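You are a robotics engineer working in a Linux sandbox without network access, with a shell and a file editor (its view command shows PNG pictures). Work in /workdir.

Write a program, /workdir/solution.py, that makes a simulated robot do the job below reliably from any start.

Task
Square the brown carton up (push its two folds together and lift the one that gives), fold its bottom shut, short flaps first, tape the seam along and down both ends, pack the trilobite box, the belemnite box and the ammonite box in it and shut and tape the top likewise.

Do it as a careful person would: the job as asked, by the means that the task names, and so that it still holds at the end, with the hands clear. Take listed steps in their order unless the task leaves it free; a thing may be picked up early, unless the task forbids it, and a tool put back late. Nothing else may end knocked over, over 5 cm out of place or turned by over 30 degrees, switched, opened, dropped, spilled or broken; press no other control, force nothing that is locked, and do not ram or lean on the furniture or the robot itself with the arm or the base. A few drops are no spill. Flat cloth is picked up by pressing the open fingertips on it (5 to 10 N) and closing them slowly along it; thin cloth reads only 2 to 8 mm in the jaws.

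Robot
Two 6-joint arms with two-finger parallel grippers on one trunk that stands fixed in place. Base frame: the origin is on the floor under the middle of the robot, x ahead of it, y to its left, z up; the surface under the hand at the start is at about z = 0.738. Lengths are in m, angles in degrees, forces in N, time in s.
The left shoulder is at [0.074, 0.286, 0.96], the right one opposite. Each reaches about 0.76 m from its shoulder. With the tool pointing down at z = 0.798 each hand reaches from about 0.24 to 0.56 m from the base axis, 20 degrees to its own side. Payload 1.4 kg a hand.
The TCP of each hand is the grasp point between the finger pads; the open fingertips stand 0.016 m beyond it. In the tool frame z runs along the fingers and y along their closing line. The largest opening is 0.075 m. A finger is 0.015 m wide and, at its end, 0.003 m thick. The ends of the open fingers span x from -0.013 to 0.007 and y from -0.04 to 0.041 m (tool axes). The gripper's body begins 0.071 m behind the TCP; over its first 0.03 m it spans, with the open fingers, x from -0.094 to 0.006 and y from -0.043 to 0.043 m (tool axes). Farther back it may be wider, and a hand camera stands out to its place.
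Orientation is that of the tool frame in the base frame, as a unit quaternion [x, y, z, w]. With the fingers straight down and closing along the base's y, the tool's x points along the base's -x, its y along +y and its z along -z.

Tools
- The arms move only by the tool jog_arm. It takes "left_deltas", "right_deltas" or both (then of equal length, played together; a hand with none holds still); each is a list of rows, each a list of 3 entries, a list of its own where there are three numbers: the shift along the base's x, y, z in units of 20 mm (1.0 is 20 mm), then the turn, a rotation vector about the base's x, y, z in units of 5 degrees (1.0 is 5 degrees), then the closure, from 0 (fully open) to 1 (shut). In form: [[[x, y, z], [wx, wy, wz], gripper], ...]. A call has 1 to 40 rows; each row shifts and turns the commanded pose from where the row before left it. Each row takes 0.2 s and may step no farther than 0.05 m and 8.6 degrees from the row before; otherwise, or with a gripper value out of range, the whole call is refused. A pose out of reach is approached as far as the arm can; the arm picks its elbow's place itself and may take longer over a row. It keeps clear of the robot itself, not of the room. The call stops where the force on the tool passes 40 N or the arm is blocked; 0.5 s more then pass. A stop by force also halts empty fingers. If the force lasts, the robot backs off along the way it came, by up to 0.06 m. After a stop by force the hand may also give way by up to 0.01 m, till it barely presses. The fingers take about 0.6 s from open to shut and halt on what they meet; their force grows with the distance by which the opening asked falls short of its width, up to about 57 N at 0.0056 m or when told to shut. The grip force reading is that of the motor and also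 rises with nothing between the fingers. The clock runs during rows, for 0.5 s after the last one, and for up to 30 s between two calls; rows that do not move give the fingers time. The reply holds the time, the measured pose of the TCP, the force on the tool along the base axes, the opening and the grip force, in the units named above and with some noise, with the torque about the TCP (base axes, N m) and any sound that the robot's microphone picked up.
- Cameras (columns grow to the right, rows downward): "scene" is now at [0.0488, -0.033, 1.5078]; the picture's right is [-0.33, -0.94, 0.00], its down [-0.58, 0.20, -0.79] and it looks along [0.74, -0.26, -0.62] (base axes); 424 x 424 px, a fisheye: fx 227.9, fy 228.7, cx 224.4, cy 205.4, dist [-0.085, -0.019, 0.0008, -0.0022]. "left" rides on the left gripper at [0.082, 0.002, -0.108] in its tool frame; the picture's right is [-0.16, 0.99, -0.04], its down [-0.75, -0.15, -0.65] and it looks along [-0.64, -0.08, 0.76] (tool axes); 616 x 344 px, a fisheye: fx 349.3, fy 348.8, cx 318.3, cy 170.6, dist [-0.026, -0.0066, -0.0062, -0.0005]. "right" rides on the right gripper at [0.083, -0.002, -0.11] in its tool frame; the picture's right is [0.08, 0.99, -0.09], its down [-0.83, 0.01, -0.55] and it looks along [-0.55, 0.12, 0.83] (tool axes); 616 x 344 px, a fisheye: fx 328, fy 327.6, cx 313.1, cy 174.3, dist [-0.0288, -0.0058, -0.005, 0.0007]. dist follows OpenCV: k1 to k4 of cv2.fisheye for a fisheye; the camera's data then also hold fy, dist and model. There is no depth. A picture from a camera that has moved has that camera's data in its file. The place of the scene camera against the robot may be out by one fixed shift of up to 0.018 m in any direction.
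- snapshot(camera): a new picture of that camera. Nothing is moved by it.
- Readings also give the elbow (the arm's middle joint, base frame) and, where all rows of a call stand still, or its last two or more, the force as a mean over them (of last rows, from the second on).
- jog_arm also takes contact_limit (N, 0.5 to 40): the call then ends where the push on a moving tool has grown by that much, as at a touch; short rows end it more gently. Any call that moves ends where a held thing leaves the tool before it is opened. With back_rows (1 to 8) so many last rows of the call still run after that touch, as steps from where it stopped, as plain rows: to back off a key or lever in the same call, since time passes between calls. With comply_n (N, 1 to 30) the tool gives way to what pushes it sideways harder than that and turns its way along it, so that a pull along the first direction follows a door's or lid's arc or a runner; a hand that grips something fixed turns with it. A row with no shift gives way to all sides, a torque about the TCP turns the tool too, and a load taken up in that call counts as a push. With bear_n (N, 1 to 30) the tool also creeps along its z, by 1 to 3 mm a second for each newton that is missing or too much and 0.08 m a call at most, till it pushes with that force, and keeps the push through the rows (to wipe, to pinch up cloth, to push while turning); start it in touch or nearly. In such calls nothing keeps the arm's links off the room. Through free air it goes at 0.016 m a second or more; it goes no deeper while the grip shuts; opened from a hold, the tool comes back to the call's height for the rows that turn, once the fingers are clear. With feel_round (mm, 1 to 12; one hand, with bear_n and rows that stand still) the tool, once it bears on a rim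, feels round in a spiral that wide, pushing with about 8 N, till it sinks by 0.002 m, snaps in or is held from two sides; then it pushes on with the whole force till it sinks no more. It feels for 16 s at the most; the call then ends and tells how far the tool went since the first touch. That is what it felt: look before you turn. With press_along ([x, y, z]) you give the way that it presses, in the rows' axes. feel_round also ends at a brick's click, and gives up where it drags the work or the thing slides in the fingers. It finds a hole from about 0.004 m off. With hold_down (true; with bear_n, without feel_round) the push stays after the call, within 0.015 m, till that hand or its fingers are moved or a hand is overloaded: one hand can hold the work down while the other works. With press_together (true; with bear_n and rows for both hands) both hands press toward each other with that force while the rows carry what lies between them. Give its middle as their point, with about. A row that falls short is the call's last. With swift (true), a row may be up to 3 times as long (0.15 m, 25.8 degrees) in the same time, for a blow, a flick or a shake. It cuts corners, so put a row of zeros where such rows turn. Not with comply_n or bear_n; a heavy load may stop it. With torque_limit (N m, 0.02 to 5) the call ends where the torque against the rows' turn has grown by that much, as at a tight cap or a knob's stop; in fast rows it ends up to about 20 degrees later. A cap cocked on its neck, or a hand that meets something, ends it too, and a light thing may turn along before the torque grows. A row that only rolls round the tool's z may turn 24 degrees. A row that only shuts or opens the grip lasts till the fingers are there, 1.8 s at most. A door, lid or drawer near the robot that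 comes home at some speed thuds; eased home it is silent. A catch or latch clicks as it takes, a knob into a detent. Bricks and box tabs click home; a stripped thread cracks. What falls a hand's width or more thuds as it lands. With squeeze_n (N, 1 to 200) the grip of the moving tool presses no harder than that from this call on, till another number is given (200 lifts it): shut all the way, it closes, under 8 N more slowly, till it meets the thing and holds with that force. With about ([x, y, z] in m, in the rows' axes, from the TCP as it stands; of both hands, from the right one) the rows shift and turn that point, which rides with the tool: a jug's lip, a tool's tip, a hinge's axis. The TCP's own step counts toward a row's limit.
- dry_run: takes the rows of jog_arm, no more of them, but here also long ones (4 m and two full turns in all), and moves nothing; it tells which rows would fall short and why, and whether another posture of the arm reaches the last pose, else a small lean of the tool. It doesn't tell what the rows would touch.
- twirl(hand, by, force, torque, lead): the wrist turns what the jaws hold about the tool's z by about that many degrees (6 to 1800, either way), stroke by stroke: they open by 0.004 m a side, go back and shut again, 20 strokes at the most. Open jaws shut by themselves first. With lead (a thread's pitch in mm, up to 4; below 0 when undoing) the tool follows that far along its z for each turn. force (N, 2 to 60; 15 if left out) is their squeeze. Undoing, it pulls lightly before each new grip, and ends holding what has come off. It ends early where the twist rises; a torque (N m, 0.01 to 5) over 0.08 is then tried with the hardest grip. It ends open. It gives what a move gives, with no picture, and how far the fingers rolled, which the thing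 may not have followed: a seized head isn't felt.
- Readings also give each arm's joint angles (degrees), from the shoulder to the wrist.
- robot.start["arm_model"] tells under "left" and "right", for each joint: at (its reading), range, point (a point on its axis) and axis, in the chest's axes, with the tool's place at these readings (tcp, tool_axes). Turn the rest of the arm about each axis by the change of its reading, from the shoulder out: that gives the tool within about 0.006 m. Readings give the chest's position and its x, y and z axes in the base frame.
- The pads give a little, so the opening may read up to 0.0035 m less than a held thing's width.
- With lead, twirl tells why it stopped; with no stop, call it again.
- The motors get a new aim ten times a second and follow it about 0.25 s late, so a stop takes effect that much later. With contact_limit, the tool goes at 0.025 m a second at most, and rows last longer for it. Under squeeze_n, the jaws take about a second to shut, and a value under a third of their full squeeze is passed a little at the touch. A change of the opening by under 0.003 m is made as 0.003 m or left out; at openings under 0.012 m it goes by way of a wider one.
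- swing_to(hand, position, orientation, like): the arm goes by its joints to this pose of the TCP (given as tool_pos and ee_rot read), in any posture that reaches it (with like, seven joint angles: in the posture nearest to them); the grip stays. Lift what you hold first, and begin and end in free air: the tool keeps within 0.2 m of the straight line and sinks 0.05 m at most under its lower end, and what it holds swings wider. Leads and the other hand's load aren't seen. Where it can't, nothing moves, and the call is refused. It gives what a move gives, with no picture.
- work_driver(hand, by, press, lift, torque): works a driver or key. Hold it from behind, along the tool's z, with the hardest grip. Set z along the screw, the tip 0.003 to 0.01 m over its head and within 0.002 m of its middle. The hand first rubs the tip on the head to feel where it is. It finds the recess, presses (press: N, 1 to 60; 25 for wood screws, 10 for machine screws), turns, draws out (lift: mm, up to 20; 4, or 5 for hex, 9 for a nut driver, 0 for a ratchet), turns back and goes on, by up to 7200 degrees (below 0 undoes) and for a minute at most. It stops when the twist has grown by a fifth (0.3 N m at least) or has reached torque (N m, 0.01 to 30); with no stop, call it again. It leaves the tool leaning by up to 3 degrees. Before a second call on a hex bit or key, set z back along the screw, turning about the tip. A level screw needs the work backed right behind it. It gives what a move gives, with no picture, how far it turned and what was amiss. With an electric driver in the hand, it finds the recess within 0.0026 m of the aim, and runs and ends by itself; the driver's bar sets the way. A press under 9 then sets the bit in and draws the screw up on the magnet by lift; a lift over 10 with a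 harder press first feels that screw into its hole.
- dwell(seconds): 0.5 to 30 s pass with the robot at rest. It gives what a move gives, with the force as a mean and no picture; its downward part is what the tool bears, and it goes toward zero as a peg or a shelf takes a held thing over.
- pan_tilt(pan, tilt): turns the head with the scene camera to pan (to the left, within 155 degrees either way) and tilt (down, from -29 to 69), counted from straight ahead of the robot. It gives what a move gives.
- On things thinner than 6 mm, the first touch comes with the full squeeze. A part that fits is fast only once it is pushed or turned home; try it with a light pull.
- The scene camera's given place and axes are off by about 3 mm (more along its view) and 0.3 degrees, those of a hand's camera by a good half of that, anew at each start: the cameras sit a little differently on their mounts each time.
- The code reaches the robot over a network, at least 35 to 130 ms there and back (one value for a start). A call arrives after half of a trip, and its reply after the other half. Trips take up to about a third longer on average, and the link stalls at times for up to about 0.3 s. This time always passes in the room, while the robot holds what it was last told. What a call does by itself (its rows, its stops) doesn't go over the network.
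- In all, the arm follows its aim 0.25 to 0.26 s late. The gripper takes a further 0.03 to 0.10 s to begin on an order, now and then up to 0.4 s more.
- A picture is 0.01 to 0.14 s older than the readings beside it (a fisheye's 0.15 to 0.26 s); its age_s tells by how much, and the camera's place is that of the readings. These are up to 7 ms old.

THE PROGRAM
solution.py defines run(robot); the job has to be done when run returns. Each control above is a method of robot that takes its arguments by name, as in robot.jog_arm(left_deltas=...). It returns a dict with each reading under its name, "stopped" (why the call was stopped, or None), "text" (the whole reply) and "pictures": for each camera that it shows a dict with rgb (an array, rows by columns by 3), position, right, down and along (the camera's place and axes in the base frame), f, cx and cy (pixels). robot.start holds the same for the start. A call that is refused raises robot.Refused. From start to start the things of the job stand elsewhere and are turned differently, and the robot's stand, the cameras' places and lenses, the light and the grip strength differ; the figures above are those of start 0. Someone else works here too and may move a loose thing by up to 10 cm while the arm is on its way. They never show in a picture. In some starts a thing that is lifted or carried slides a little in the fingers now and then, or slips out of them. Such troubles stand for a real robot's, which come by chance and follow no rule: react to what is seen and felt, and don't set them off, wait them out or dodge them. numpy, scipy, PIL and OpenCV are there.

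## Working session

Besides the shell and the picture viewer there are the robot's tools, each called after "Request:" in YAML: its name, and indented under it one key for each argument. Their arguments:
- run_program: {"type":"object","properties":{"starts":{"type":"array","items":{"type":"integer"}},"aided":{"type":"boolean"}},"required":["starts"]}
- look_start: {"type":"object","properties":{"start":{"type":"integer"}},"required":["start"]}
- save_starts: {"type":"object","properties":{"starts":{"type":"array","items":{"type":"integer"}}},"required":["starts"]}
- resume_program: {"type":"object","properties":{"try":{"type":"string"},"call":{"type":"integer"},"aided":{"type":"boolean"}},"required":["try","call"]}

Start 0 reads:
t: 0.0
left_tool_pos: [0.2687, 0.0518, 0.9692]
left_ee_rot: [0.005, 1.0, 0.003, 0.004]
left_ft_force: [0.3, 0.4, -1.2]
left_ft_torque: [0.01, -0.05, 0.02]
left_grip_width: 0.075
left_gripper_force: 0.1
left_joint angles: [44.8, 18.1, 0.0, 85.9, 75.9, 90.5, 44.2]
left_elbow: [0.132, 0.2281, 1.211]
right_tool_pos: [0.3112, -0.2428, 0.9952]
right_ee_rot: [-0.002, 1.0, 0.002, 0.0]
right_ft_force: [-0.8, -0.3, 0.9]
right_ft_torque: [0.0, -0.04, -0.04]
right_grip_width: 0.075
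right_gripper_force: 0.0
right_joint angles: [10.8, 6.3, 0.0, 94.5, 79.2, 89.8, 10.6]
right_elbow: [0.1079, -0.2911, 1.2219]
chest position: [-0.0001, -0.0001, 0.96]
chest axes: [[1.0, 0.0, 0.0], [0.0, 1.0, 0.0], [0.0, 0.0, 1.0]]
head pan, tilt: [-19.2, 38.2]
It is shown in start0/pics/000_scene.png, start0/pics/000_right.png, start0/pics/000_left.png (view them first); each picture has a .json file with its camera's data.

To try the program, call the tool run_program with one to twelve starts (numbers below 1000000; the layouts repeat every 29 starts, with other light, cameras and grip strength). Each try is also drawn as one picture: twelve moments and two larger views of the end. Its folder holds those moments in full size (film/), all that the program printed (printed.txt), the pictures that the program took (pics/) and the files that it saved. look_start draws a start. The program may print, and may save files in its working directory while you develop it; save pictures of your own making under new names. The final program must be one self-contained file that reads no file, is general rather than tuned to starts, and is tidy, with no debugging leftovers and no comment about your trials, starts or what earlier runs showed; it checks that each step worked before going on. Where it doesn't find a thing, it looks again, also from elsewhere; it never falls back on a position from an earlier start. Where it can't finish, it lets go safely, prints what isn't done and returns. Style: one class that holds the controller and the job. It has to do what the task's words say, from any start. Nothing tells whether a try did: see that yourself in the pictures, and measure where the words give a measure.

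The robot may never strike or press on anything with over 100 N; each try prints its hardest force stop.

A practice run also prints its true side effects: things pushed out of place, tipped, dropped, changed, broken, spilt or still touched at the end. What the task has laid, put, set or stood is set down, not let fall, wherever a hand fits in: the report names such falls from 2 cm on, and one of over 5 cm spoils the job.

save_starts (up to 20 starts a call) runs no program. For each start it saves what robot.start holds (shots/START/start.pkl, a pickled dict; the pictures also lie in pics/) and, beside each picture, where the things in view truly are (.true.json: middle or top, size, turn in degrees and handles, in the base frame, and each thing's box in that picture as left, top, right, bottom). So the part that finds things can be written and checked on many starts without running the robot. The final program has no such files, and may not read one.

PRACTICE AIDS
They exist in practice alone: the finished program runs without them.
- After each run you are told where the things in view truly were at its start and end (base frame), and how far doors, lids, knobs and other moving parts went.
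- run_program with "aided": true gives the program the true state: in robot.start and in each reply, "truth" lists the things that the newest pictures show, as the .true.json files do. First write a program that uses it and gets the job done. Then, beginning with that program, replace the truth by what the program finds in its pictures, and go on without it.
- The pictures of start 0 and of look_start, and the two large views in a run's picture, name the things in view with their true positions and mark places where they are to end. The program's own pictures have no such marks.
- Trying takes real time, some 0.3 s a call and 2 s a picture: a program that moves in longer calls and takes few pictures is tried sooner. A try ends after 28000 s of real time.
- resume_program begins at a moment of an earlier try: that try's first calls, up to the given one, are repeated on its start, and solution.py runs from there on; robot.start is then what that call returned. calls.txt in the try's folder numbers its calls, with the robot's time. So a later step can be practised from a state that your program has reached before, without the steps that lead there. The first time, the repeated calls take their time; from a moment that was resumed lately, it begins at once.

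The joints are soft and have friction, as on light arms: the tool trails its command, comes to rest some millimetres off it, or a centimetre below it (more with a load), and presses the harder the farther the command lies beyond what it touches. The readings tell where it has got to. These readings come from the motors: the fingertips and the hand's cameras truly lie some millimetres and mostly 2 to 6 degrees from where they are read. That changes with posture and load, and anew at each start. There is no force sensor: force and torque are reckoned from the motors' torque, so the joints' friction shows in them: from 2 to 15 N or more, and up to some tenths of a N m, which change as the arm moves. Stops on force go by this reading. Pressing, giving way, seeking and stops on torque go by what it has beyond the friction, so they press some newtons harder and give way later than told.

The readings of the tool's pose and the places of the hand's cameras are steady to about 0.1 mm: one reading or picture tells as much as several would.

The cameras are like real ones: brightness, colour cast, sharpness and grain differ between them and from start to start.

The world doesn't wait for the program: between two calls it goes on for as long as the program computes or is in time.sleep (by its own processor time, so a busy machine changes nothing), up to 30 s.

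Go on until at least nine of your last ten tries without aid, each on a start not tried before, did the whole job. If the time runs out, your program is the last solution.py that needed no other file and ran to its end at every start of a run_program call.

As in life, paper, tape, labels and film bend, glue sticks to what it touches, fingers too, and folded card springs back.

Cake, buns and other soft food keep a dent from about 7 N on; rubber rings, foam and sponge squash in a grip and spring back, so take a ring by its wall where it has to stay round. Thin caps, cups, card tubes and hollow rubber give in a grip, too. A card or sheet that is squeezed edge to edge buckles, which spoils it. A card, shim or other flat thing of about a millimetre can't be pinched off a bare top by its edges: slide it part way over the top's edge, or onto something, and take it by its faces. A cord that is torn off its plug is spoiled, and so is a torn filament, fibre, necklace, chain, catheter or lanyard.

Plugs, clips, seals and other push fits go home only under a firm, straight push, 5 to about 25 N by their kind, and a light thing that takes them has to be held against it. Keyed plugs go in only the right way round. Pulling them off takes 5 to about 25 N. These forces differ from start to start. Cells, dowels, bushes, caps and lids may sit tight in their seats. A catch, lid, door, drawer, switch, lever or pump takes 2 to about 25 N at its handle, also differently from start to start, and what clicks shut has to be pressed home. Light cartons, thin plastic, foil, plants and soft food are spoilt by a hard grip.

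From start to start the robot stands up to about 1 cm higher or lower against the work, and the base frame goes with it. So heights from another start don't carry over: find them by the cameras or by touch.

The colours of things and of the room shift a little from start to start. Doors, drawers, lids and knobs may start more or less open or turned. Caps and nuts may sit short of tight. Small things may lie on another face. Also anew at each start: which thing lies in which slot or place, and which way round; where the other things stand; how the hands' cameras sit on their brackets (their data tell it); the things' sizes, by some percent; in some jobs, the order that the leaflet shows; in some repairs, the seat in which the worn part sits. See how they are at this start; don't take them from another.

```bash
cd /workdir; ls -laR . | head -50; cat start0/pics/*.json; nproc; free -g
```

```text
.:
total 16
drwxr-xr-x  4 agent agent 4096 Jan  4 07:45 .
drwxr-xr-x 22 root  root  4096 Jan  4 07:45 ..
drwxr-xr-x  2 agent agent 4096 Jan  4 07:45 pics
drwxr-xr-x  3 agent agent 4096 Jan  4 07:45 start0

./pics:
total 8
drwxr-xr-x 2 agent agent 4096 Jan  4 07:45 .
drwxr-xr-x 4 agent agent 4096 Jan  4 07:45 ..

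./start0:
total 12
drwxr-xr-x 3 agent agent 4096 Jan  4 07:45 .
drwxr-xr-x 4 agent agent 4096 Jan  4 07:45 ..
drwxr-xr-x 2 agent agent 4096 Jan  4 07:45 pics

./start0/pics:
total 868
drwxr-xr-x 2 agent agent   4096 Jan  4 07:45 .
drwxr-xr-x 3 agent agent   4096 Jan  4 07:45 ..
-rw-r--r-- 1 agent agent    275 Jan  1  1970 000_left.json
-rw-r--r-- 1 agent agent 262758 Jan  1  1970 000_left.png
-rw-r--r-- 1 agent agent    271 Jan  1  1970 000_right.json
-rw-r--r-- 1 agent agent 342029 Jan  1  1970 000_right.png
-rw-r--r-- 1 agent agent    274 Jan  1  1970 000_scene.json
-rw-r--r-- 1 agent agent 256348 Jan  1  1970 000_scene.png
{"position": [0.1851, 0.0535, 1.0768], "right": [0.1707, 0.9844, 0.043], "down": [0.743, -0.1572, 0.6506], "along": [0.6471, -0.0791, -0.7583], "f": 349.3, "cx": 318.3, "cy": 170.6, "fy": 348.8, "dist": [-0.026, -0.0066, -0.0062, -0.0005], "model": "fisheye", "age_s": 0.212}{"position": [0.2286, -0.2455, 1.1055], "right": [-0.081, 0.992, 0.0967], "down": [0.8326, 0.0139, 0.5538], "along": [0.548, 0.1254, -0.827], "f": 328.0, "cx": 313.1, "cy": 174.3, "fy": 327.6, "dist": [-0.0288, -0.0058, -0.005, 0.0007], "model": "fisheye", "age_s": 0.25}{"position": [0.0488, -0.033, 1.5078], "right": [-0.3288, -0.9444, 0.0], "down": [-0.5842, 0.2034, -0.7857], "along": [0.742, -0.2583, -0.6186], "f": 227.9, "cx": 224.4, "cy": 205.4, "fy": 228.7, "dist": [-0.085, -0.019, 0.0008, -0.0022], "model": "fisheye", "age_s": 0.221}2
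               total        used        free      shared  buff/cache   available
Mem:               3           0           3           0           0           3
Swap:              0           0           0
```

View /workdir/start0/pics/000_scene.png

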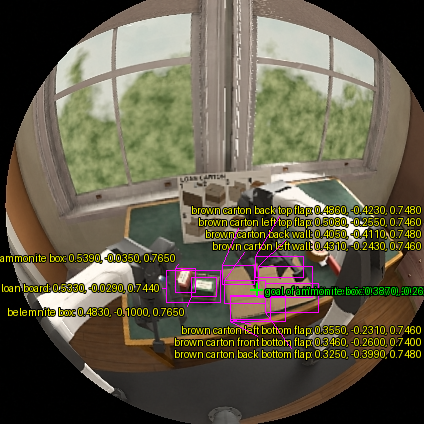

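View /workdir/start0/pics/000_right.png

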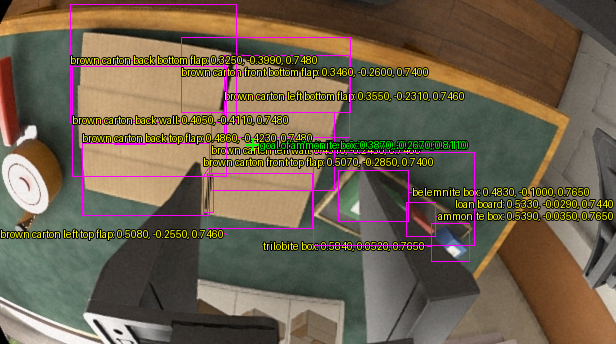

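View /workdir/start0/pics/000_left.png

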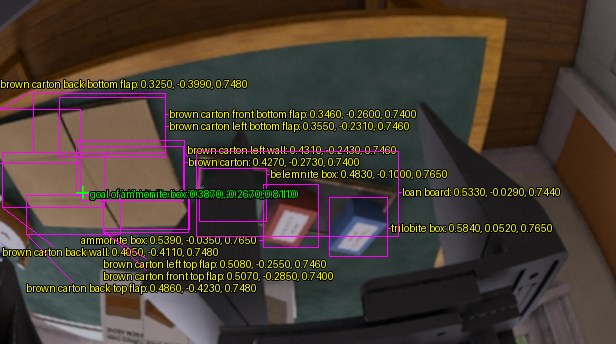

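Request:
save_starts:
  starts: [0,1,2,3,4,5,6,7,8,9,10,11,12,13,14,15,16,17,18,19]

```text
shots/0: start.pkl, pics/000_scene.true.json, pics/000_right.true.json, pics/000_left.true.json
shots/1: start.pkl, pics/000_scene.true.json, pics/000_right.true.json, pics/000_left.true.json
shots/2: start.pkl, pics/000_scene.true.json, pics/000_right.true.json, pics/000_left.true.json
shots/3: start.pkl, pics/000_scene.true.json, pics/000_right.true.json, pics/000_left.true.json
shots/4: start.pkl, pics/000_scene.true.json, pics/000_right.true.json, pics/000_left.true.json
shots/5: start.pkl, pics/000_scene.true.json, pics/000_right.true.json, pics/000_left.true.json
shots/6: start.pkl, pics/000_scene.true.json, pics/000_right.true.json, pics/000_left.true.json
shots/7: start.pkl, pics/000_scene.true.json, pics/000_right.true.json, pics/000_left.true.json
shots/8: start.pkl, pics/000_scene.true.json, pics/000_right.true.json, pics/000_left.true.json
shots/9: start.pkl, pics/000_scene.true.json, pics/000_right.true.json, pics/000_left.true.json
shots/10: start.pkl, pics/000_scene.true.json, pics/000_right.true.json, pics/000_left.true.json
shots/11: start.pkl, pics/000_scene.true.json, pics/000_right.true.json, pics/000_left.true.json
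shots/12: start.pkl, pics/000_scene.true.json, pics/000_right.true.json, pics/000_left.true.json
shots/13: start.pkl, pics/000_scene.true.json, pics/000_right.true.json, pics/000_left.true.json
shots/14: start.pkl, pics/000_scene.true.json, pics/000_right.true.json, pics/000_left.true.json
shots/15: start.pkl, pics/000_scene.true.json, pics/000_right.true.json, pics/000_left.true.json
shots/16: start.pkl, pics/000_scene.true.json, pics/000_right.true.json, pics/000_left.true.json
shots/17: start.pkl, pics/000_scene.true.json, pics/000_right.true.json, pics/000_left.true.json
shots/18: start.pkl, pics/000_scene.true.json, pics/000_right.true.json, pics/000_left.true.json
shots/19: start.pkl, pics/000_scene.true.json, pics/000_right.true.json, pics/000_left.true.json
```

```bash
cd /workdir; ls -R shots | head -30; for f in shots/0/pics/*.true.json shots/0/*.true.json; do echo $f; cat $f; echo; done; python3 -V; pip list 2>/dev/null
```

```text
shots:
0
1
10
11
12
13
14
15
16
17
18
19
2
3
4
5
6
7
8
9

shots/0:
pics
start.pkl

shots/0/pics:
000_left.json
000_left.png
000_left.true.json
shots/0/pics/000_left.true.json
{"time_s": 0.0, "things": [{"name": "brown carton", "centre": [0.427, -0.273, 0.74], "size": [0.2, 0.091, 0.004], "yaw": -99.0, "tilt": 0, "foot_top_z": [0.738, 0.741], "box": [76, 140, 184, 194]}, {"name": "trilobite box", "centre": [0.584, 0.052, 0.765], "size": [0.082, 0.051, 0.037], "yaw": -33.0, "tilt": 0, "foot_top_z": [0.746, 0.784], "box": [329, 197, 387, 256]}, {"name": "brown carton inside", "top": [0.387, -0.267, 0.811], "size": [0.188, 0.128], "yaw": -99.0}, {"name": "belemnite box", "centre": [0.483, -0.1, 0.765], "size": [0.082, 0.051, 0.037], "yaw": -117.0, "tilt": 0, "foot_top_z": [0.746, 0.784], "box": [199, 168, 266, 221]}, {"name": "ammonite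 box", "centre": [0.539, -0.035, 0.765], "size": [0.082, 0.051, 0.037], "yaw": 148.0, "tilt": 0, "foot_top_z": [0.746, 0.784], "box": [263, 184, 318, 247]}, {"name": "brown carton left bottom flap", "centre": [0.355, -0.231, 0.746], "handles": [[0.324, -0.249, 0.747]], "moves": "turns", "axis": [-0.15, -0.99, 0.03], "pivot": [0.39, -0.237, 0.746], "now": 0.0, "shut_open": [90.0, 0.0], "box": [59, 97, 165, 157]}, {"name": "brown carton front bottom flap", "centre": [0.346, -0.26, 0.74], "handles": [[0.324, -0.224, 0.74]], "moves": "turns", "axis": [0.15, 0.99, 0.0], "pivot": [0.381, -0.266, 0.74], "now": 0.0, "shut_open": [90.0, 0.0], "box": [33, 93, 165, 152]}, {"name": "brown carton left wall", "centre": [0.431, -0.243, 0.746], "moves": "turns", "axis": [-0.99, 0.15, 0.0], "pivot": [0.421, -0.312, 0.747], "now": 2.0, "shut_open": [90.0, 0.0], "box": [80, 146, 183, 200]}, {"name": "brown carton back bottom flap", "centre": [0.325, -0.399, 0.748], "handles": [[0.293, -0.427, 0.748]], "moves": "turns", "axis": [-0.15, -0.99, 0.0], "pivot": [0.36, -0.404, 0.748], "now": 0.0, "shut_open": [90.0, 0.0], "box": [-16, 109, 80, 163]}, {"name": "brown carton back wall", "centre": [0.405, -0.411, 0.748], "moves": "turns", "axis": [-0.99, 0.15, 0.0], "pivot": [0.39, -0.51, 0.746], "now": 178.0, "shut_open": [90.0, 0.0], "box": [2, 152, 104, 207]}, {"name": "brown carton left top flap", "centre": [0.508, -0.255, 0.746], "handles": [[0.535, -0.259, 0.746]], "moves": "turns", "axis": [0.15, 0.99, -0.03], "pivot": [0.472, -0.249, 0.746], "now": 0.0, "shut_open": [90.0, 0.0], "box": [103, 192, 188, 232]}, {"name": "brown carton front top flap", "centre": [0.507, -0.285, 0.74], "handles": [[0.534, -0.289, 0.74]], "moves": "turns", "axis": [-0.15, -0.99, 0.0], "pivot": [0.472, -0.28, 0.74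], "now": 0.0, "shut_open": [90.0, 0.0], "box": [103, 192, 189, 229]}, {"name": "brown carton back top flap", "centre": [0.486, -0.423, 0.748], "handles": [[0.513, -0.427, 0.748]], "moves": "turns", "axis": [0.15, 0.99, 0.0], "pivot": [0.451, -0.418, 0.748], "now": 0.0, "shut_open": [90.0, 0.0], "box": [26, 195, 120, 234]}, {"name": "loan board", "centre": [0.533, -0.029, 0.744], "size": [0.113, 0.269, 0.013], "yaw": 153.0, "tilt": 0, "foot_top_z": [0.738, 0.751], "box": [196, 151, 398, 236]}]}
shots/0/pics/000_right.true.json
{"time_s": 0.0, "things": [{"name": "brown carton", "centre": [0.427, -0.273, 0.74], "size": [0.2, 0.091, 0.004], "yaw": -99.0, "tilt": 0, "foot_top_z": [0.738, 0.741]}, {"name": "trilobite box", "centre": [0.584, 0.052, 0.765], "size": [0.082, 0.051, 0.037], "yaw": -33.0, "tilt": 0, "foot_top_z": [0.746, 0.784], "box": [431, 223, 469, 261]}, {"name": "brown carton inside", "top": [0.387, -0.267, 0.811], "size": [0.188, 0.128], "yaw": -99.0}, {"name": "belemnite box", "centre": [0.483, -0.1, 0.765], "size": [0.082, 0.051, 0.037], "yaw": -117.0, "tilt": 0, "foot_top_z": [0.746, 0.784], "box": [338, 170, 408, 221]}, {"name": "ammonite box", "centre": [0.539, -0.035, 0.765], "size": [0.082, 0.051, 0.037], "yaw": 148.0, "tilt": 0, "foot_top_z": [0.746, 0.784], "box": [406, 202, 435, 236]}, {"name": "brown carton left bottom flap", "centre": [0.355, -0.231, 0.746], "handles": [[0.324, -0.249, 0.747]], "moves": "turns", "axis": [-0.15, -0.99, 0.03], "pivot": [0.39, -0.237, 0.746], "now": 0.0, "shut_open": [90.0, 0.0], "box": [224, 55, 349, 137]}, {"name": "brown carton front bottom flap", "centre": [0.346, -0.26, 0.74], "handles": [[0.324, -0.224, 0.74]], "moves": "turns", "axis": [0.15, 0.99, 0.0], "pivot": [0.381, -0.266, 0.74], "now": 0.0, "shut_open":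 [90.0, 0.0], "box": [181, 37, 350, 112]}, {"name": "brown carton left wall", "centre": [0.431, -0.243, 0.746], "moves": "turns", "axis": [-0.99, 0.15, 0.0], "pivot": [0.421, -0.312, 0.747], "now": 2.0, "shut_open": [90.0, 0.0], "box": [211, 112, 334, 190]}, {"name": "brown carton back bottom flap", "centre": [0.325, -0.399, 0.748], "handles": [[0.293, -0.427, 0.748]], "moves": "turns", "axis": [-0.15, -0.99, 0.0], "pivot": [0.36, -0.404, 0.748], "now": 0.0, "shut_open": [90.0, 0.0], "box": [70, 4, 236, 122]}, {"name": "brown carton back wall", "centre": [0.405, -0.411, 0.748], "moves": "turns", "axis": [-0.99, 0.15, 0.0], "pivot": [0.39, -0.51, 0.746], "now": 178.0, "shut_open": [90.0, 0.0], "box": [72, 66, 226, 176]}, {"name": "brown carton left top flap", "centre": [0.508, -0.255, 0.746], "handles": [[0.535, -0.259, 0.746]], "moves": "turns", "axis": [0.15, 0.99, -0.03], "pivot": [0.472, -0.249, 0.746], "now": 0.0, "shut_open": [90.0, 0.0], "box": [207, 173, 312, 228]}, {"name": "brown carton front top flap", "centre": [0.507, -0.285, 0.74], "handles": [[0.534, -0.289, 0.74]], "moves": "turns", "axis": [-0.15, -0.99, 0.0], "pivot": [0.472, -0.28, 0.74], "now": 0.0, "shut_open": [90.0, 0.0], "box": [203, 176, 213, 212]}, {"name": "brown carton back top flap", "centre": [0.486, -0.423, 0.748], "handles": [[0.513, -0.427, 0.748]], "moves": "turns", "axis": [0.15, 0.99, 0.0], "pivot": [0.451, -0.418, 0.748], "now": 0.0, "shut_open": [90.0, 0.0], "box": [82, 143, 209, 215]}, {"name": "loan board", "centre": [0.533, -0.029, 0.744], "size": [0.113, 0.269, 0.013], "yaw": 153.0, "tilt": 0, "foot_top_z": [0.738, 0.751], "box": [313, 152, 474, 245]}]}
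shots/0/pics/000_scene.true.json
{"time_s": 0.0, "things": [{"name": "brown carton", "centre": [0.427, -0.273, 0.74], "size": [0.2, 0.091, 0.004], "yaw": -99.0, "tilt": 0, "foot_top_z": [0.738, 0.741]}, {"name": "trilobite box", "centre": [0.584, 0.052, 0.765], "size": [0.082, 0.051, 0.037], "yaw": -33.0, "tilt": 0, "foot_top_z": [0.746, 0.784]}, {"name": "brown carton inside", "top": [0.387, -0.267, 0.811], "size": [0.188, 0.128], "yaw": -99.0}, {"name": "belemnite box", "centre": [0.483, -0.1, 0.765], "size": [0.082, 0.051, 0.037], "yaw": -117.0, "tilt": 0, "foot_top_z": [0.746, 0.784], "box": [191, 277, 216, 296]}, {"name": "ammonite box", "centre": [0.539, -0.035, 0.765], "size": [0.082, 0.051, 0.037], "yaw": 148.0, "tilt": 0, "foot_top_z": [0.746, 0.784], "box": [175, 268, 195, 292]}, {"name": "brown carton left bottom flap", "centre": [0.355, -0.231, 0.746], "handles": [[0.324, -0.249, 0.747]], "moves": "turns", "axis": [-0.15, -0.99, 0.03], "pivot": [0.39, -0.237, 0.746], "now": 0.0, "shut_open": [90.0, 0.0], "box": [230, 295, 270, 319]}, {"name": "brown carton front bottom flap", "centre": [0.346, -0.26, 0.74], "handles": [[0.324, -0.224, 0.74]], "moves": "turns", "axis": [0.15, 0.99, 0.0], "pivot": [0.381, -0.266, 0.74], "now": 0.0, "shut_open": [90.0, 0.0], "box": [230, 296, 285, 321]}, {"name": "brown carton left wall", "centre": [0.431, -0.243, 0.746], "moves": "turns", "axis": [-0.99, 0.15, 0.0], "pivot": [0.421, -0.312, 0.747], "now": 2.0, "shut_open": [90.0, 0.0], "box": [224, 280, 265, 303]}, {"name": "brown carton back bottom flap", "centre": [0.325, -0.399, 0.748], "handles": [[0.293, -0.427, 0.748]], "moves": "turns", "axis": [-0.15, -0.99, 0.0], "pivot": [0.36, -0.404, 0.748], "now": 0.0, "shut_open": [90.0, 0.0], "box": [265, 283, 318, 312]}, {"name":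 "brown carton back wall", "centre": [0.405, -0.411, 0.748], "moves": "turns", "axis": [-0.99, 0.15, 0.0], "pivot": [0.39, -0.51, 0.746], "now": 178.0, "shut_open": [90.0, 0.0], "box": [258, 266, 312, 297]}, {"name": "brown carton left top flap", "centre": [0.508, -0.255, 0.746], "handles": [[0.535, -0.259, 0.746]], "moves": "turns", "axis": [0.15, 0.99, -0.03], "pivot": [0.472, -0.249, 0.746], "now": 0.0, "shut_open": [90.0, 0.0], "box": [222, 265, 254, 284]}, {"name": "brown carton front top flap", "centre": [0.507, -0.285, 0.74], "handles": [[0.534, -0.289, 0.74]], "moves": "turns", "axis": [-0.15, -0.99, 0.0], "pivot": [0.472, -0.28, 0.74], "now": 0.0, "shut_open": [90.0, 0.0]}, {"name": "brown carton back top flap", "centre": [0.486, -0.423, 0.748], "handles": [[0.513, -0.427, 0.748]], "moves": "turns", "axis": [0.15, 0.99, 0.0], "pivot": [0.451, -0.418, 0.748], "now": 0.0, "shut_open": [90.0, 0.0], "box": [255, 256, 303, 277]}, {"name": "loan board", "centre": [0.533, -0.029, 0.744], "size": [0.113, 0.269, 0.013], "yaw": 153.0, "tilt": 0, "foot_top_z": [0.738, 0.751], "box": [166, 270, 220, 302]}]}
shots/0/*.true.json

Python 3.13.15cat: 'shots/0/*.true.json': No such file or directory
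```

Request:
save_starts:
  starts: [20,21,22,23,24,25,26,27,28]

```text
shots/20: start.pkl, pics/000_scene.true.json, pics/000_right.true.json, pics/000_left.true.json
shots/21: start.pkl, pics/000_scene.true.json, pics/000_right.true.json, pics/000_left.true.json
shots/22: start.pkl, pics/000_scene.true.json, pics/000_right.true.json, pics/000_left.true.json
shots/23: start.pkl, pics/000_scene.true.json, pics/000_right.true.json, pics/000_left.true.json
shots/24: start.pkl, pics/000_scene.true.json, pics/000_right.true.json, pics/000_left.true.json
shots/25: start.pkl, pics/000_scene.true.json, pics/000_right.true.json, pics/000_left.true.json
shots/26: start.pkl, pics/000_scene.true.json, pics/000_right.true.json, pics/000_left.true.json
shots/27: start.pkl, pics/000_scene.true.json, pics/000_right.true.json, pics/000_left.true.json
shots/28: start.pkl, pics/000_scene.true.json, pics/000_right.true.json, pics/000_left.true.json
```

```bash
cd /workdir; python3 -c "
import pickle,pprint
s=pickle.load(open('shots/0/start.pkl','rb'))
for k,v in s.items():
    if k=='pictures':
        for c,p in v.items(): print(c,{a:(b if a!='rgb' else b.shape) for a,b in p.items()})
    else: print(k,':',v)
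"
python3 -c "
import importlib
for m in 'numpy scipy cv2 PIL mujoco matplotlib torch sklearn skimage numba'.split():
    try: print(m, importlib.import_module(m).__version__)
    except Exception as e: print(m,'no')
"; which gcc g++
python3 -c "
from PIL import Image
a=Image.open('shots/0/pics/000_scene.png').crop((90,150,400,380)).resize((1240,920),Image.LANCZOS); a.save('/tmp/a.png')
a=Image.open('shots/0/pics/000_right.png').rotate(180).resize((1232,688),Image.LANCZOS); a.save('/tmp/b.png')
"
```

```text
stopped : None
text : t: 0.0
left_tool_pos: [0.2687, 0.0518, 0.9692]
left_ee_rot: [0.005, 1.0, 0.003, 0.004]
left_ft_force: [0.3, 0.4, -1.2]
left_ft_torque: [0.01, -0.05, 0.02]
left_grip_width: 0.075
left_gripper_force: 0.1
left_joint angles: [44.8, 18.1, 0.0, 85.9, 75.9, 90.5, 44.2]
left_elbow: [0.132, 0.2281, 1.211]
right_tool_pos: [0.3112, -0.2428, 0.9952]
right_ee_rot: [-0.002, 1.0, 0.002, 0.0]
right_ft_force: [-0.8, -0.3, 0.9]
right_ft_torque: [0.0, -0.04, -0.04]
right_grip_width: 0.075
right_gripper_force: 0.0
right_joint angles: [10.8, 6.3, 0.0, 94.5, 79.2, 89.8, 10.6]
right_elbow: [0.1079, -0.2911, 1.2219]
chest position: [-0.0001, -0.0001, 0.96]
chest axes: [[1.0, 0.0, 0.0], [0.0, 1.0, 0.0], [0.0, 0.0, 1.0]]
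head pan, tilt: [-19.2, 38.2]
t : 0.0
left_tool_pos : [0.2687, 0.0518, 0.9692]
left_ee_rot : [0.005, 1.0, 0.003, 0.004]
left_ft_force : [0.3, 0.4, -1.2]
left_ft_torque : [0.01, -0.05, 0.02]
left_grip_width : 0.075
left_gripper_force : 0.1
left_joint angles : [44.8, 18.1, 0.0, 85.9, 75.9, 90.5, 44.2]
left_elbow : [0.132, 0.2281, 1.211]
right_tool_pos : [0.3112, -0.2428, 0.9952]
right_ee_rot : [-0.002, 1.0, 0.002, 0.0]
right_ft_force : [-0.8, -0.3, 0.9]
right_ft_torque : [0.0, -0.04, -0.04]
right_grip_width : 0.075
right_gripper_force : 0.0
right_joint angles : [10.8, 6.3, 0.0, 94.5, 79.2, 89.8, 10.6]
right_elbow : [0.1079, -0.2911, 1.2219]
chest position : [-0.0001, -0.0001, 0.96]
chest axes : [[1.0, 0.0, 0.0], [0.0, 1.0, 0.0], [0.0, 0.0, 1.0]]
head pan, tilt : [-19.2, 38.2]
scene {'position': array([ 0.0488, -0.033 ,  1.5078]), 'right': array([-0.3288, -0.9444,  0.    ]), 'down': array([-0.5842,  0.2034, -0.7857]), 'along': array([ 0.742 , -0.2583, -0.6186]), 'f': 227.9, 'cx': 224.4, 'cy': 205.4, 'fy': 228.7, 'dist': array([-0.085 , -0.019 ,  0.0008, -0.0022]), 'model': 'fisheye', 'age_s': 0.221, 'rgb': (424, 424, 3)}
right {'position': array([ 0.2286, -0.2455,  1.1055]), 'right': array([-0.081 ,  0.992 ,  0.0967]), 'down': array([0.8326, 0.0139, 0.5538]), 'along': array([ 0.548 ,  0.1254, -0.827 ]), 'f': 328.0, 'cx': 313.1, 'cy': 174.3, 'fy': 327.6, 'dist': array([-0.0288, -0.0058, -0.005 ,  0.0007]), 'model': 'fisheye', 'age_s': 0.25, 'rgb': (344, 616, 3)}
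left {'position': array([0.1851, 0.0535, 1.0768]), 'right': array([0.1707, 0.9844, 0.043 ]), 'down': array([ 0.743 , -0.1572,  0.6506]), 'along': array([ 0.6471, -0.0791, -0.7583]), 'f': 349.3, 'cx': 318.3, 'cy': 170.6, 'fy': 348.8, 'dist': array([-0.026 , -0.0066, -0.0062, -0.0005]), 'model': 'fisheye', 'age_s': 0.212, 'rgb': (344, 616, 3)}
arm_model : {'left': {'at': [44.8, 18.1, 0.0, 85.89, 75.94, 90.5, 44.21], 'range': [[-148.0, 173.0], [-88.0, 118.0], [0.0, 0.0], [2.0, 175.0], [-88.0, 88.0], [2.0, 178.0], [-118.0, 118.0]], 'point': [[0.06, 0.3, -0.0409], [0.0742, 0.2859, 0.0], [0.0742, 0.2859, 0.0], [0.1324, 0.2281, 0.2509], [0.3114, 0.0504, 0.2499], [0.3395, 0.0225, 0.176], [0.3117, 0.0505, 0.1406]], 'axis': [[0.0, 0.0, -1.0], [0.7046, 0.7096, 0.0], [0.0, 0.0, 0.0], [0.7046, 0.7096, 0.0], [0.7046, 0.7096, 0.0], [0.7096, -0.7046, 0.0012], [-0.007, -0.0053, 1.0]], 'slides': [False, False, False, False, False, False, False], 'tcp': [0.2686, 0.0517, 0.0093], 'tool_axes': [[-0.9999, 0.0103, -0.0069], [0.0103, 0.9999, 0.0054], [0.007, 0.0053, -1.0]]}, 'right': {'at': [10.82, 6.28, 0.0, 94.53, 79.19, 89.76, 10.6], 'range': [[-148.0, 173.0], [-88.0, 118.0], [0.0, 0.0], [2.0, 175.0], [-88.0, 88.0], [2.0, 178.0], [-118.0, 118.0]], 'point': [[0.06, -0.3, -0.0409], [0.0796, -0.2962, 0.0], [0.0796, -0.2962, 0.0], [0.108, -0.2908, 0.2624], [0.3554, -0.2435, 0.2754], [0.3942, -0.2361, 0.2014], [0.3554, -0.2434, 0.1661]], 'axis': [[0.0, 0.0, 1.0], [-0.1877, 0.9822, 0.0], [0.0, 0.0, 0.0], [-0.1877, 0.9822, 0.0], [-0.1877, 0.9822, 0.0], [-0.9822, -0.1877, 0.0001], [-0.0009, 0.0042, -1.0]], 'slides': [False, False, False, False, False, False, False], 'tcp': [0.3113, -0.243, 0.0351], 'tool_axes': [[-1.0, -0.0039, 0.0008], [-0.0039, 1.0, 0.0042], [-0.0009, 0.0042, -1.0]]}}
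numpy 2.3.5
scipy 1.16.1
cv2 4.12.0
PIL 12.3.0
mujoco 3.10.0
matplotlib no
torch no
sklearn no
skimage no
numba nowhich: no gcc in (/usr/local/sbin:/usr/local/bin:/usr/sbin:/usr/bin:/sbin:/bin)
which: no g++ in (/usr/local/sbin:/usr/local/bin:/usr/sbin:/usr/bin:/sbin:/bin)
```

View /tmp/a.png

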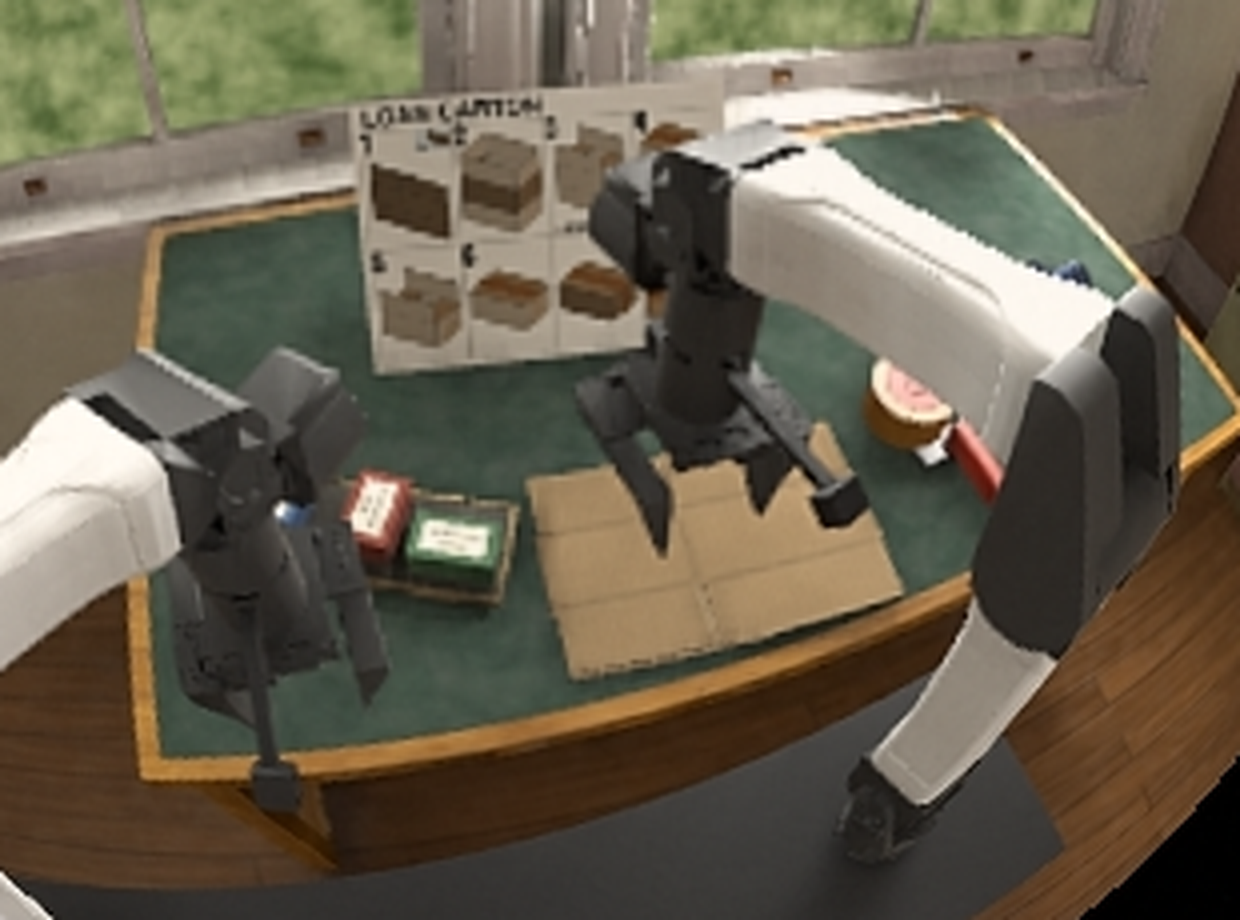

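View /tmp/b.png

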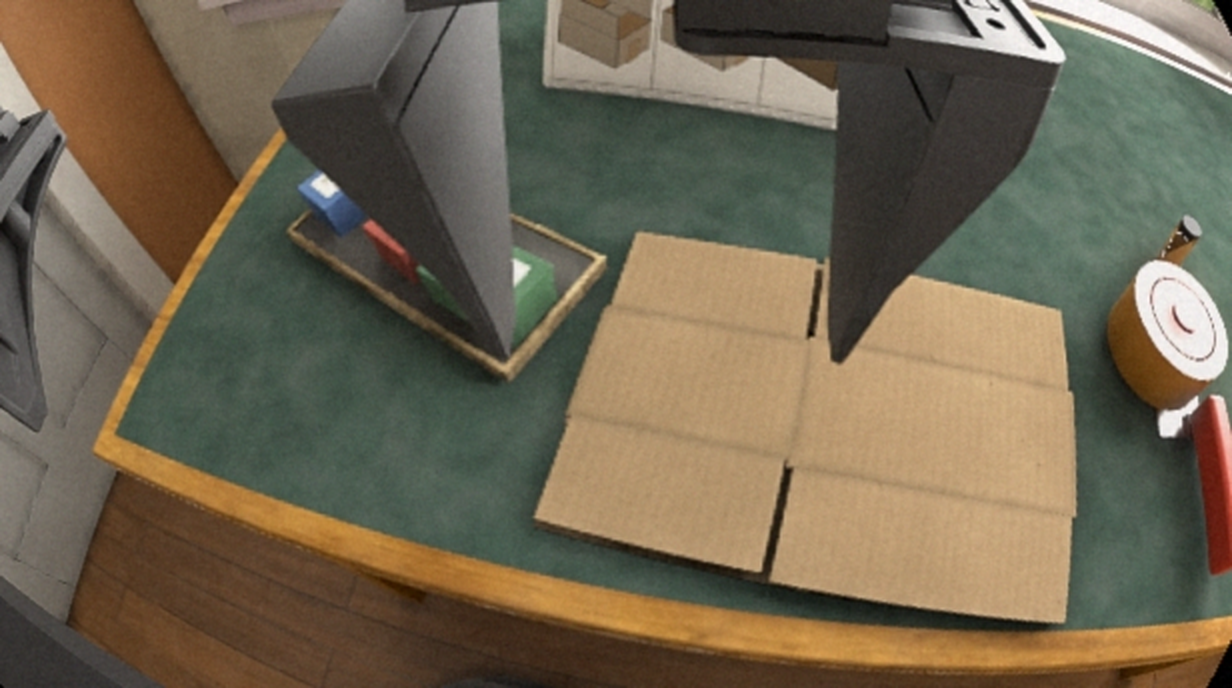

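```bash
cd /workdir; python3 -c "
import json,pickle
for s in range(29):
    T={}
    for c in ['scene','left','right']:
        for t in json.load(open(f'shots/{s}/pics/000_{c}.true.json'))['things']: T[t['name']]=t
    st=pickle.load(open(f'shots/{s}/start.pkl','rb'))
    c=T['brown carton']
    print(s,c['centre'],c['size'],c['yaw'],T['brown carton inside']['size'],'| board',T.get('loan board',{}).get('centre'),T.get('loan board',{}).get('yaw'), T['trilobite box']['size'],[ (n,t.get('centre'),t.get('yaw')) for n,t in T.items() if 'carton' not in n and 'box' not in n and 'board' not in n])
"
python3 -c "
from PIL import Image
W=Image.new('RGB',(5*340,4*230))
for s in range(20):
    W.paste(Image.open(f'shots/{s}/pics/000_scene.png').crop((60,150,400,380)),((s%5)*340,(s//5)*230))
W.save('/tmp/a.png')
"
```

```text
0 [0.427, -0.273, 0.74] [0.2, 0.091, 0.004] -99.0 [0.188, 0.128] | board [0.533, -0.029, 0.744] 153.0 [0.082, 0.051, 0.037] []
1 [0.326, 0.002, 0.735] [0.2, 0.091, 0.004] -88.0 [0.188, 0.128] | board [0.42, 0.18, 0.738] -106.0 [0.08, 0.05, 0.036] [('red tape gun', [0.401, -0.421, 0.762], -10.0)]
2 [0.363, -0.082, 0.747] [0.2, 0.091, 0.004] -69.0 [0.188, 0.128] | board [0.446, 0.152, 0.752] 81.0 [0.075, 0.047, 0.037] [('red tape gun', [0.378, -0.459, 0.775], 23.0)]Traceback (most recent call last):
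  File "<string>", line 8, in <module>
    c=T['brown carton']
      ~^^^^^^^^^^^^^^^^
KeyError: 'brown carton'
```

View /tmp/a.png

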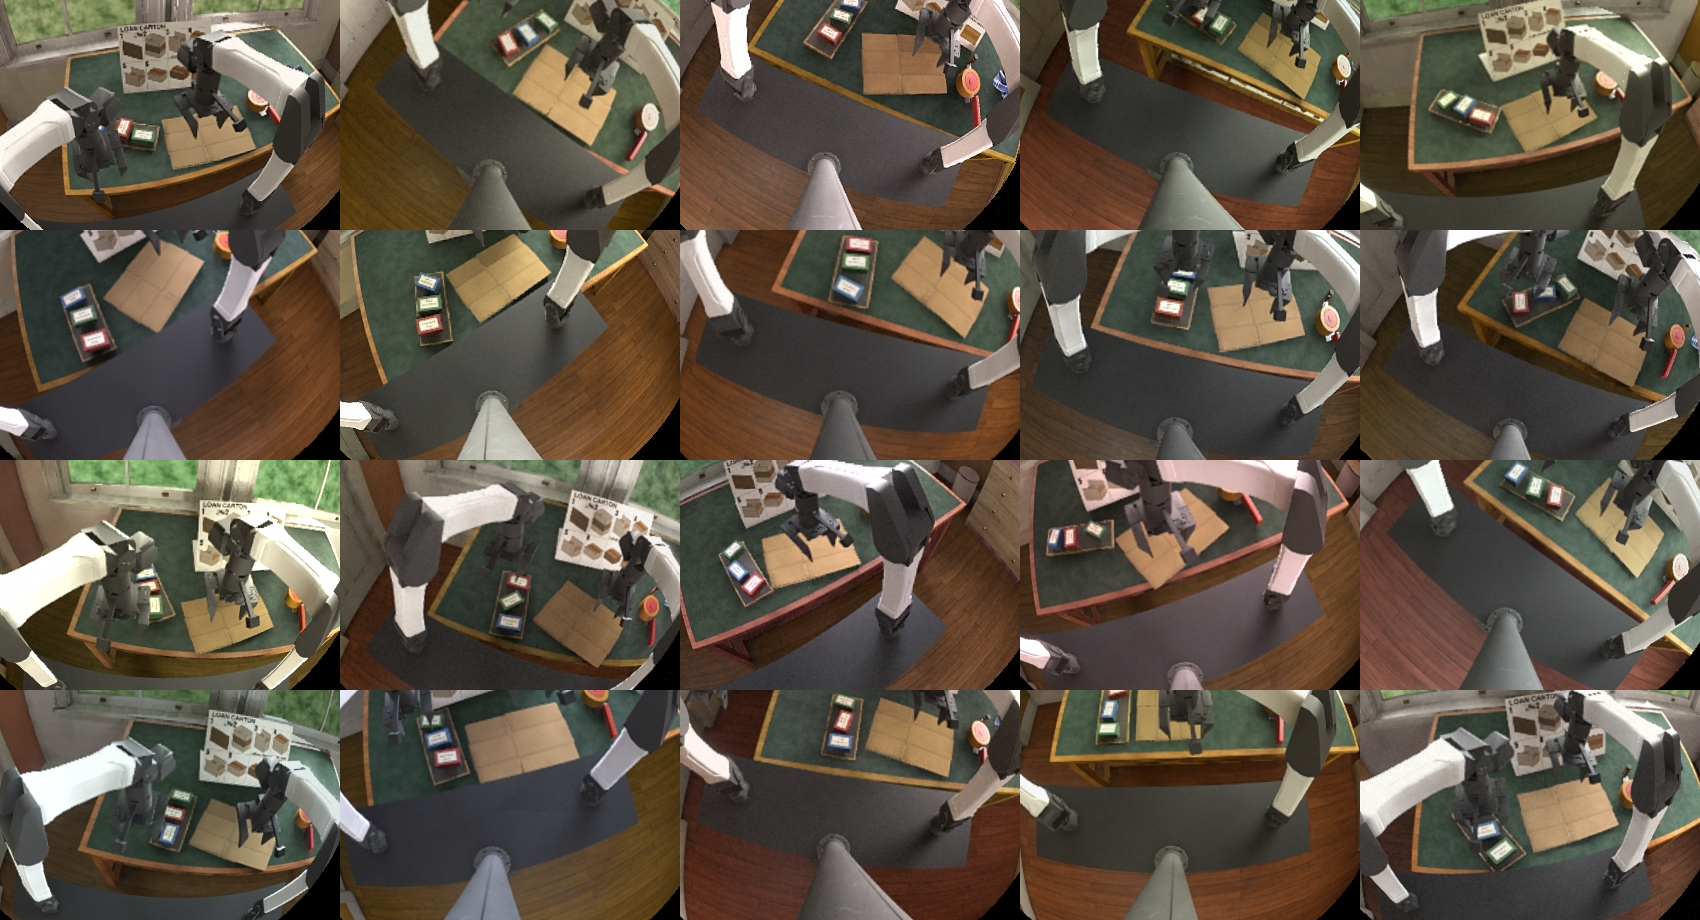

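```bash
cd /workdir; python3 -c "
import json,pickle
names=set()
for s in range(29):
    T={}
    for c in ['scene','left','right']:
        for t in json.load(open(f'shots/{s}/pics/000_{c}.true.json'))['things']: T[t['name']]=t
    names|=set(T)
    st=pickle.load(open(f'shots/{s}/start.pkl','rb'))
    c=T.get('brown carton',{})
    g=lambda n:(T.get(n,{}).get('centre'),T.get(n,{}).get('yaw'))
    print(s,*g('brown carton'),'| b',*g('loan board'),'| g',*g('red tape gun'), T.get('trilobite box',{}).get('size'))
print(names)
for t in json.load(open(f'shots/1/pics/000_scene.true.json'))['things']:
    if 'carton' not in t['name']: print(t)
"

```

```text
0 [0.427, -0.273, 0.74] -99.0 | b [0.533, -0.029, 0.744] 153.0 | g None None [0.082, 0.051, 0.037]
1 [0.326, 0.002, 0.735] -88.0 | b [0.42, 0.18, 0.738] -106.0 | g [0.401, -0.421, 0.762] -10.0 [0.08, 0.05, 0.036]
2 [0.363, -0.082, 0.747] -69.0 | b [0.446, 0.152, 0.752] 81.0 | g [0.378, -0.459, 0.775] 23.0 [0.075, 0.047, 0.037]
3 None None | b [0.501, 0.108, 0.737] -18.0 | g None None [0.083, 0.052, 0.034]
4 [0.479, -0.183, 0.732] -72.0 | b [0.55, 0.093, 0.736] -25.0 | g [0.569, -0.562, 0.759] 14.0 [0.085, 0.053, 0.035]
5 [0.332, -0.206, 0.745] -66.0 | b [0.35, 0.023, 0.75] -97.0 | g [0.294, -0.609, 0.772] 6.0 [0.086, 0.054, 0.036]
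6 [0.322, -0.213, 0.744] -88.0 | b [0.347, -0.005, 0.748] -112.0 | g [0.284, -0.607, 0.771] -14.0 [0.086, 0.053, 0.037]
7 [0.446, -0.199, 0.737] -116.0 | b [0.376, 0.062, 0.741] 94.0 | g None None [0.082, 0.052, 0.039]
8 [0.375, -0.118, 0.742] -67.0 | b [0.398, 0.111, 0.747] -87.0 | g [0.401, -0.507, 0.77] 23.0 [0.082, 0.051, 0.039]
9 [0.378, -0.141, 0.745] -99.0 | b [0.43, 0.089, 0.749] 50.0 | g None None [0.081, 0.05, 0.039]
10 [0.409, -0.191, 0.743] -77.0 | b [0.545, 0.059, 0.747] -69.0 | g None None [0.082, 0.051, 0.038]
11 [0.416, -0.108, 0.735] -110.0 | b [0.373, 0.118, 0.739] 104.0 | g [0.495, -0.502, 0.762] 8.0 [0.08, 0.05, 0.038]
12 [0.499, -0.235, 0.747] -108.0 | b [0.537, -0.045, 0.752] 91.0 | g None None [0.078, 0.049, 0.039]
13 [0.389, -0.067, 0.736] -70.0 | b None None | g None None [0.075, 0.047, 0.038]
14 None None | b [0.369, 0.174, 0.737] -174.0 | g None None [0.077, 0.048, 0.038]
15 None None | b [0.501, -0.047, 0.745] 75.0 | g None None [0.079, 0.049, 0.033]
16 [0.285, -0.112, 0.735] -88.0 | b [0.348, 0.08, 0.739] 97.0 | g [0.377, -0.512, 0.762] -8.0 [0.078, 0.049, 0.038]
17 [0.4, -0.171, 0.749] -100.0 | b [0.377, 0.035, 0.753] 90.0 | g [0.407, -0.552, 0.776] -6.0 [0.076, 0.048, 0.036]
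18 [0.45, 0.003, 0.751] 0.0 | b [0.473, 0.211, 0.755] -88.0 | g None None [0.075, 0.047, 0.035]
19 [0.356, -0.187, 0.747] -85.0 | b [0.32, 0.047, 0.751] 120.0 | g [0.333, -0.55, 0.774] 15.0 [0.086, 0.054, 0.036]
20 None None | b [0.505, 0.149, 0.739] 108.0 | g None None [0.082, 0.052, 0.038]
21 [0.41, -0.29, 0.751] -88.0 | b None None | g None None [0.075, 0.047, 0.034]
22 [0.497, -0.268, 0.749] -67.0 | b [0.593, 0.009, 0.754] -177.0 | g None None [0.081, 0.051, 0.034]
23 [0.433, -0.101, 0.736] -107.0 | b [0.479, 0.193, 0.74] -29.0 | g None None [0.081, 0.051, 0.037]
24 [0.377, -0.115, 0.732] -84.0 | b [0.357, 0.12, 0.736] 123.0 | g None None [0.082, 0.052, 0.037]
25 [0.38, -0.15, 0.74] -74.0 | b [0.357, 0.112, 0.744] -158.0 | g [0.364, -0.517, 0.767] -9.0 [0.075, 0.047, 0.039]
26 [0.49, -0.172, 0.733] -105.0 | b [0.451, 0.044, 0.736] -109.0 | g None None [0.074, 0.046, 0.033]
27 [0.38, -0.174, 0.732] -71.0 | b [0.419, 0.191, 0.736] 23.0 | g None None [0.08, 0.05, 0.034]
28 [0.383, -0.05, 0.739] -50.0 | b [0.39, 0.222, 0.743] -119.0 | g None None [0.086, 0.054, 0.034]
{'brown carton back top flap', 'brown carton right bottom flap', 'ammonite box', 'brown carton back wall', 'carton leaflet', 'brown carton back bottom flap', 'brown carton front top flap', 'red tape gun', 'trilobite box', 'brown carton front bottom flap', 'brown carton', 'belemnite box', 'brown carton inside', 'brown carton left wall', 'brown carton left bottom flap', 'loan board', 'brown carton right top flap', 'brown carton left top flap'}
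{'name': 'trilobite box', 'centre': [0.413, 0.177, 0.759], 'size': [0.08, 0.05, 0.036], 'yaw': 69.0, 'tilt': 0, 'foot_top_z': [0.74, 0.777], 'box': [235, 172, 260, 198]}
{'name': 'belemnite box', 'centre': [0.506, 0.15, 0.759], 'size': [0.08, 0.05, 0.036], 'yaw': 80.0, 'tilt': 0, 'foot_top_z': [0.74, 0.777], 'box': [254, 160, 278, 185]}
{'name': 'ammonite box', 'centre': [0.336, 0.209, 0.759], 'size': [0.08, 0.05, 0.036], 'yaw': -120.0, 'tilt': 0, 'foot_top_z': [0.74, 0.777], 'box': [217, 181, 240, 208]}
{'name': 'loan board', 'centre': [0.42, 0.18, 0.738], 'size': [0.115, 0.265, 0.011], 'yaw': -106.0, 'tilt': 0, 'foot_top_z': [0.733, 0.744], 'box': [210, 158, 282, 217]}
{'name': 'red tape gun', 'centre': [0.401, -0.421, 0.762], 'size': [0.307, 0.125, 0.058], 'yaw': -10.0, 'tilt': 0, 'foot_top_z': [0.733, 0.791], 'handles': [[0.306, -0.422, 0.762]], 'box': [344, 251, 383, 313]}
```

Request:
look_start:
  start: 1

```text
t: 0.0
left_tool_pos: [0.3024, 0.2543, 0.9711]
left_ee_rot: [0.003, 1.0, 0.0, 0.001]
left_ft_force: [-0.9, -1.0, 0.0]
left_ft_torque: [0.02, 0.02, 0.0]
left_grip_width: 0.075
left_gripper_force: 0.1
left_joint angles: [9.1, 3.8, 0.0, 102.7, 73.4, 90.0, 8.8]
left_elbow: [0.0973, 0.294, 1.2231]
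right_tool_pos: [0.2669, -0.0449, 0.9448]
right_ee_rot: [-0.008, 1.0, 0.0, 0.0]
right_ft_force: [-0.5, -1.0, -0.1]
right_ft_torque: [-0.02, 0.0, -0.03]
right_grip_width: 0.075
right_gripper_force: 0.0
right_joint angles: [45.5, 19.3, 0.0, 89.9, 70.8, 90.0, 44.6]
right_elbow: [0.1349, -0.2231, 1.2091]
chest position: [-0.0001, -0.0001, 0.9599]
chest axes: [[1.0, 0.0, 0.0], [0.0, 1.0, 0.0], [0.0, 0.0, 1.0]]
head pan, tilt: [37.4, 68.8]
pictures: runs/003_start1/pics/000_scene.png, runs/003_start1/pics/000_right.png, runs/003_start1/pics/000_left.png
```

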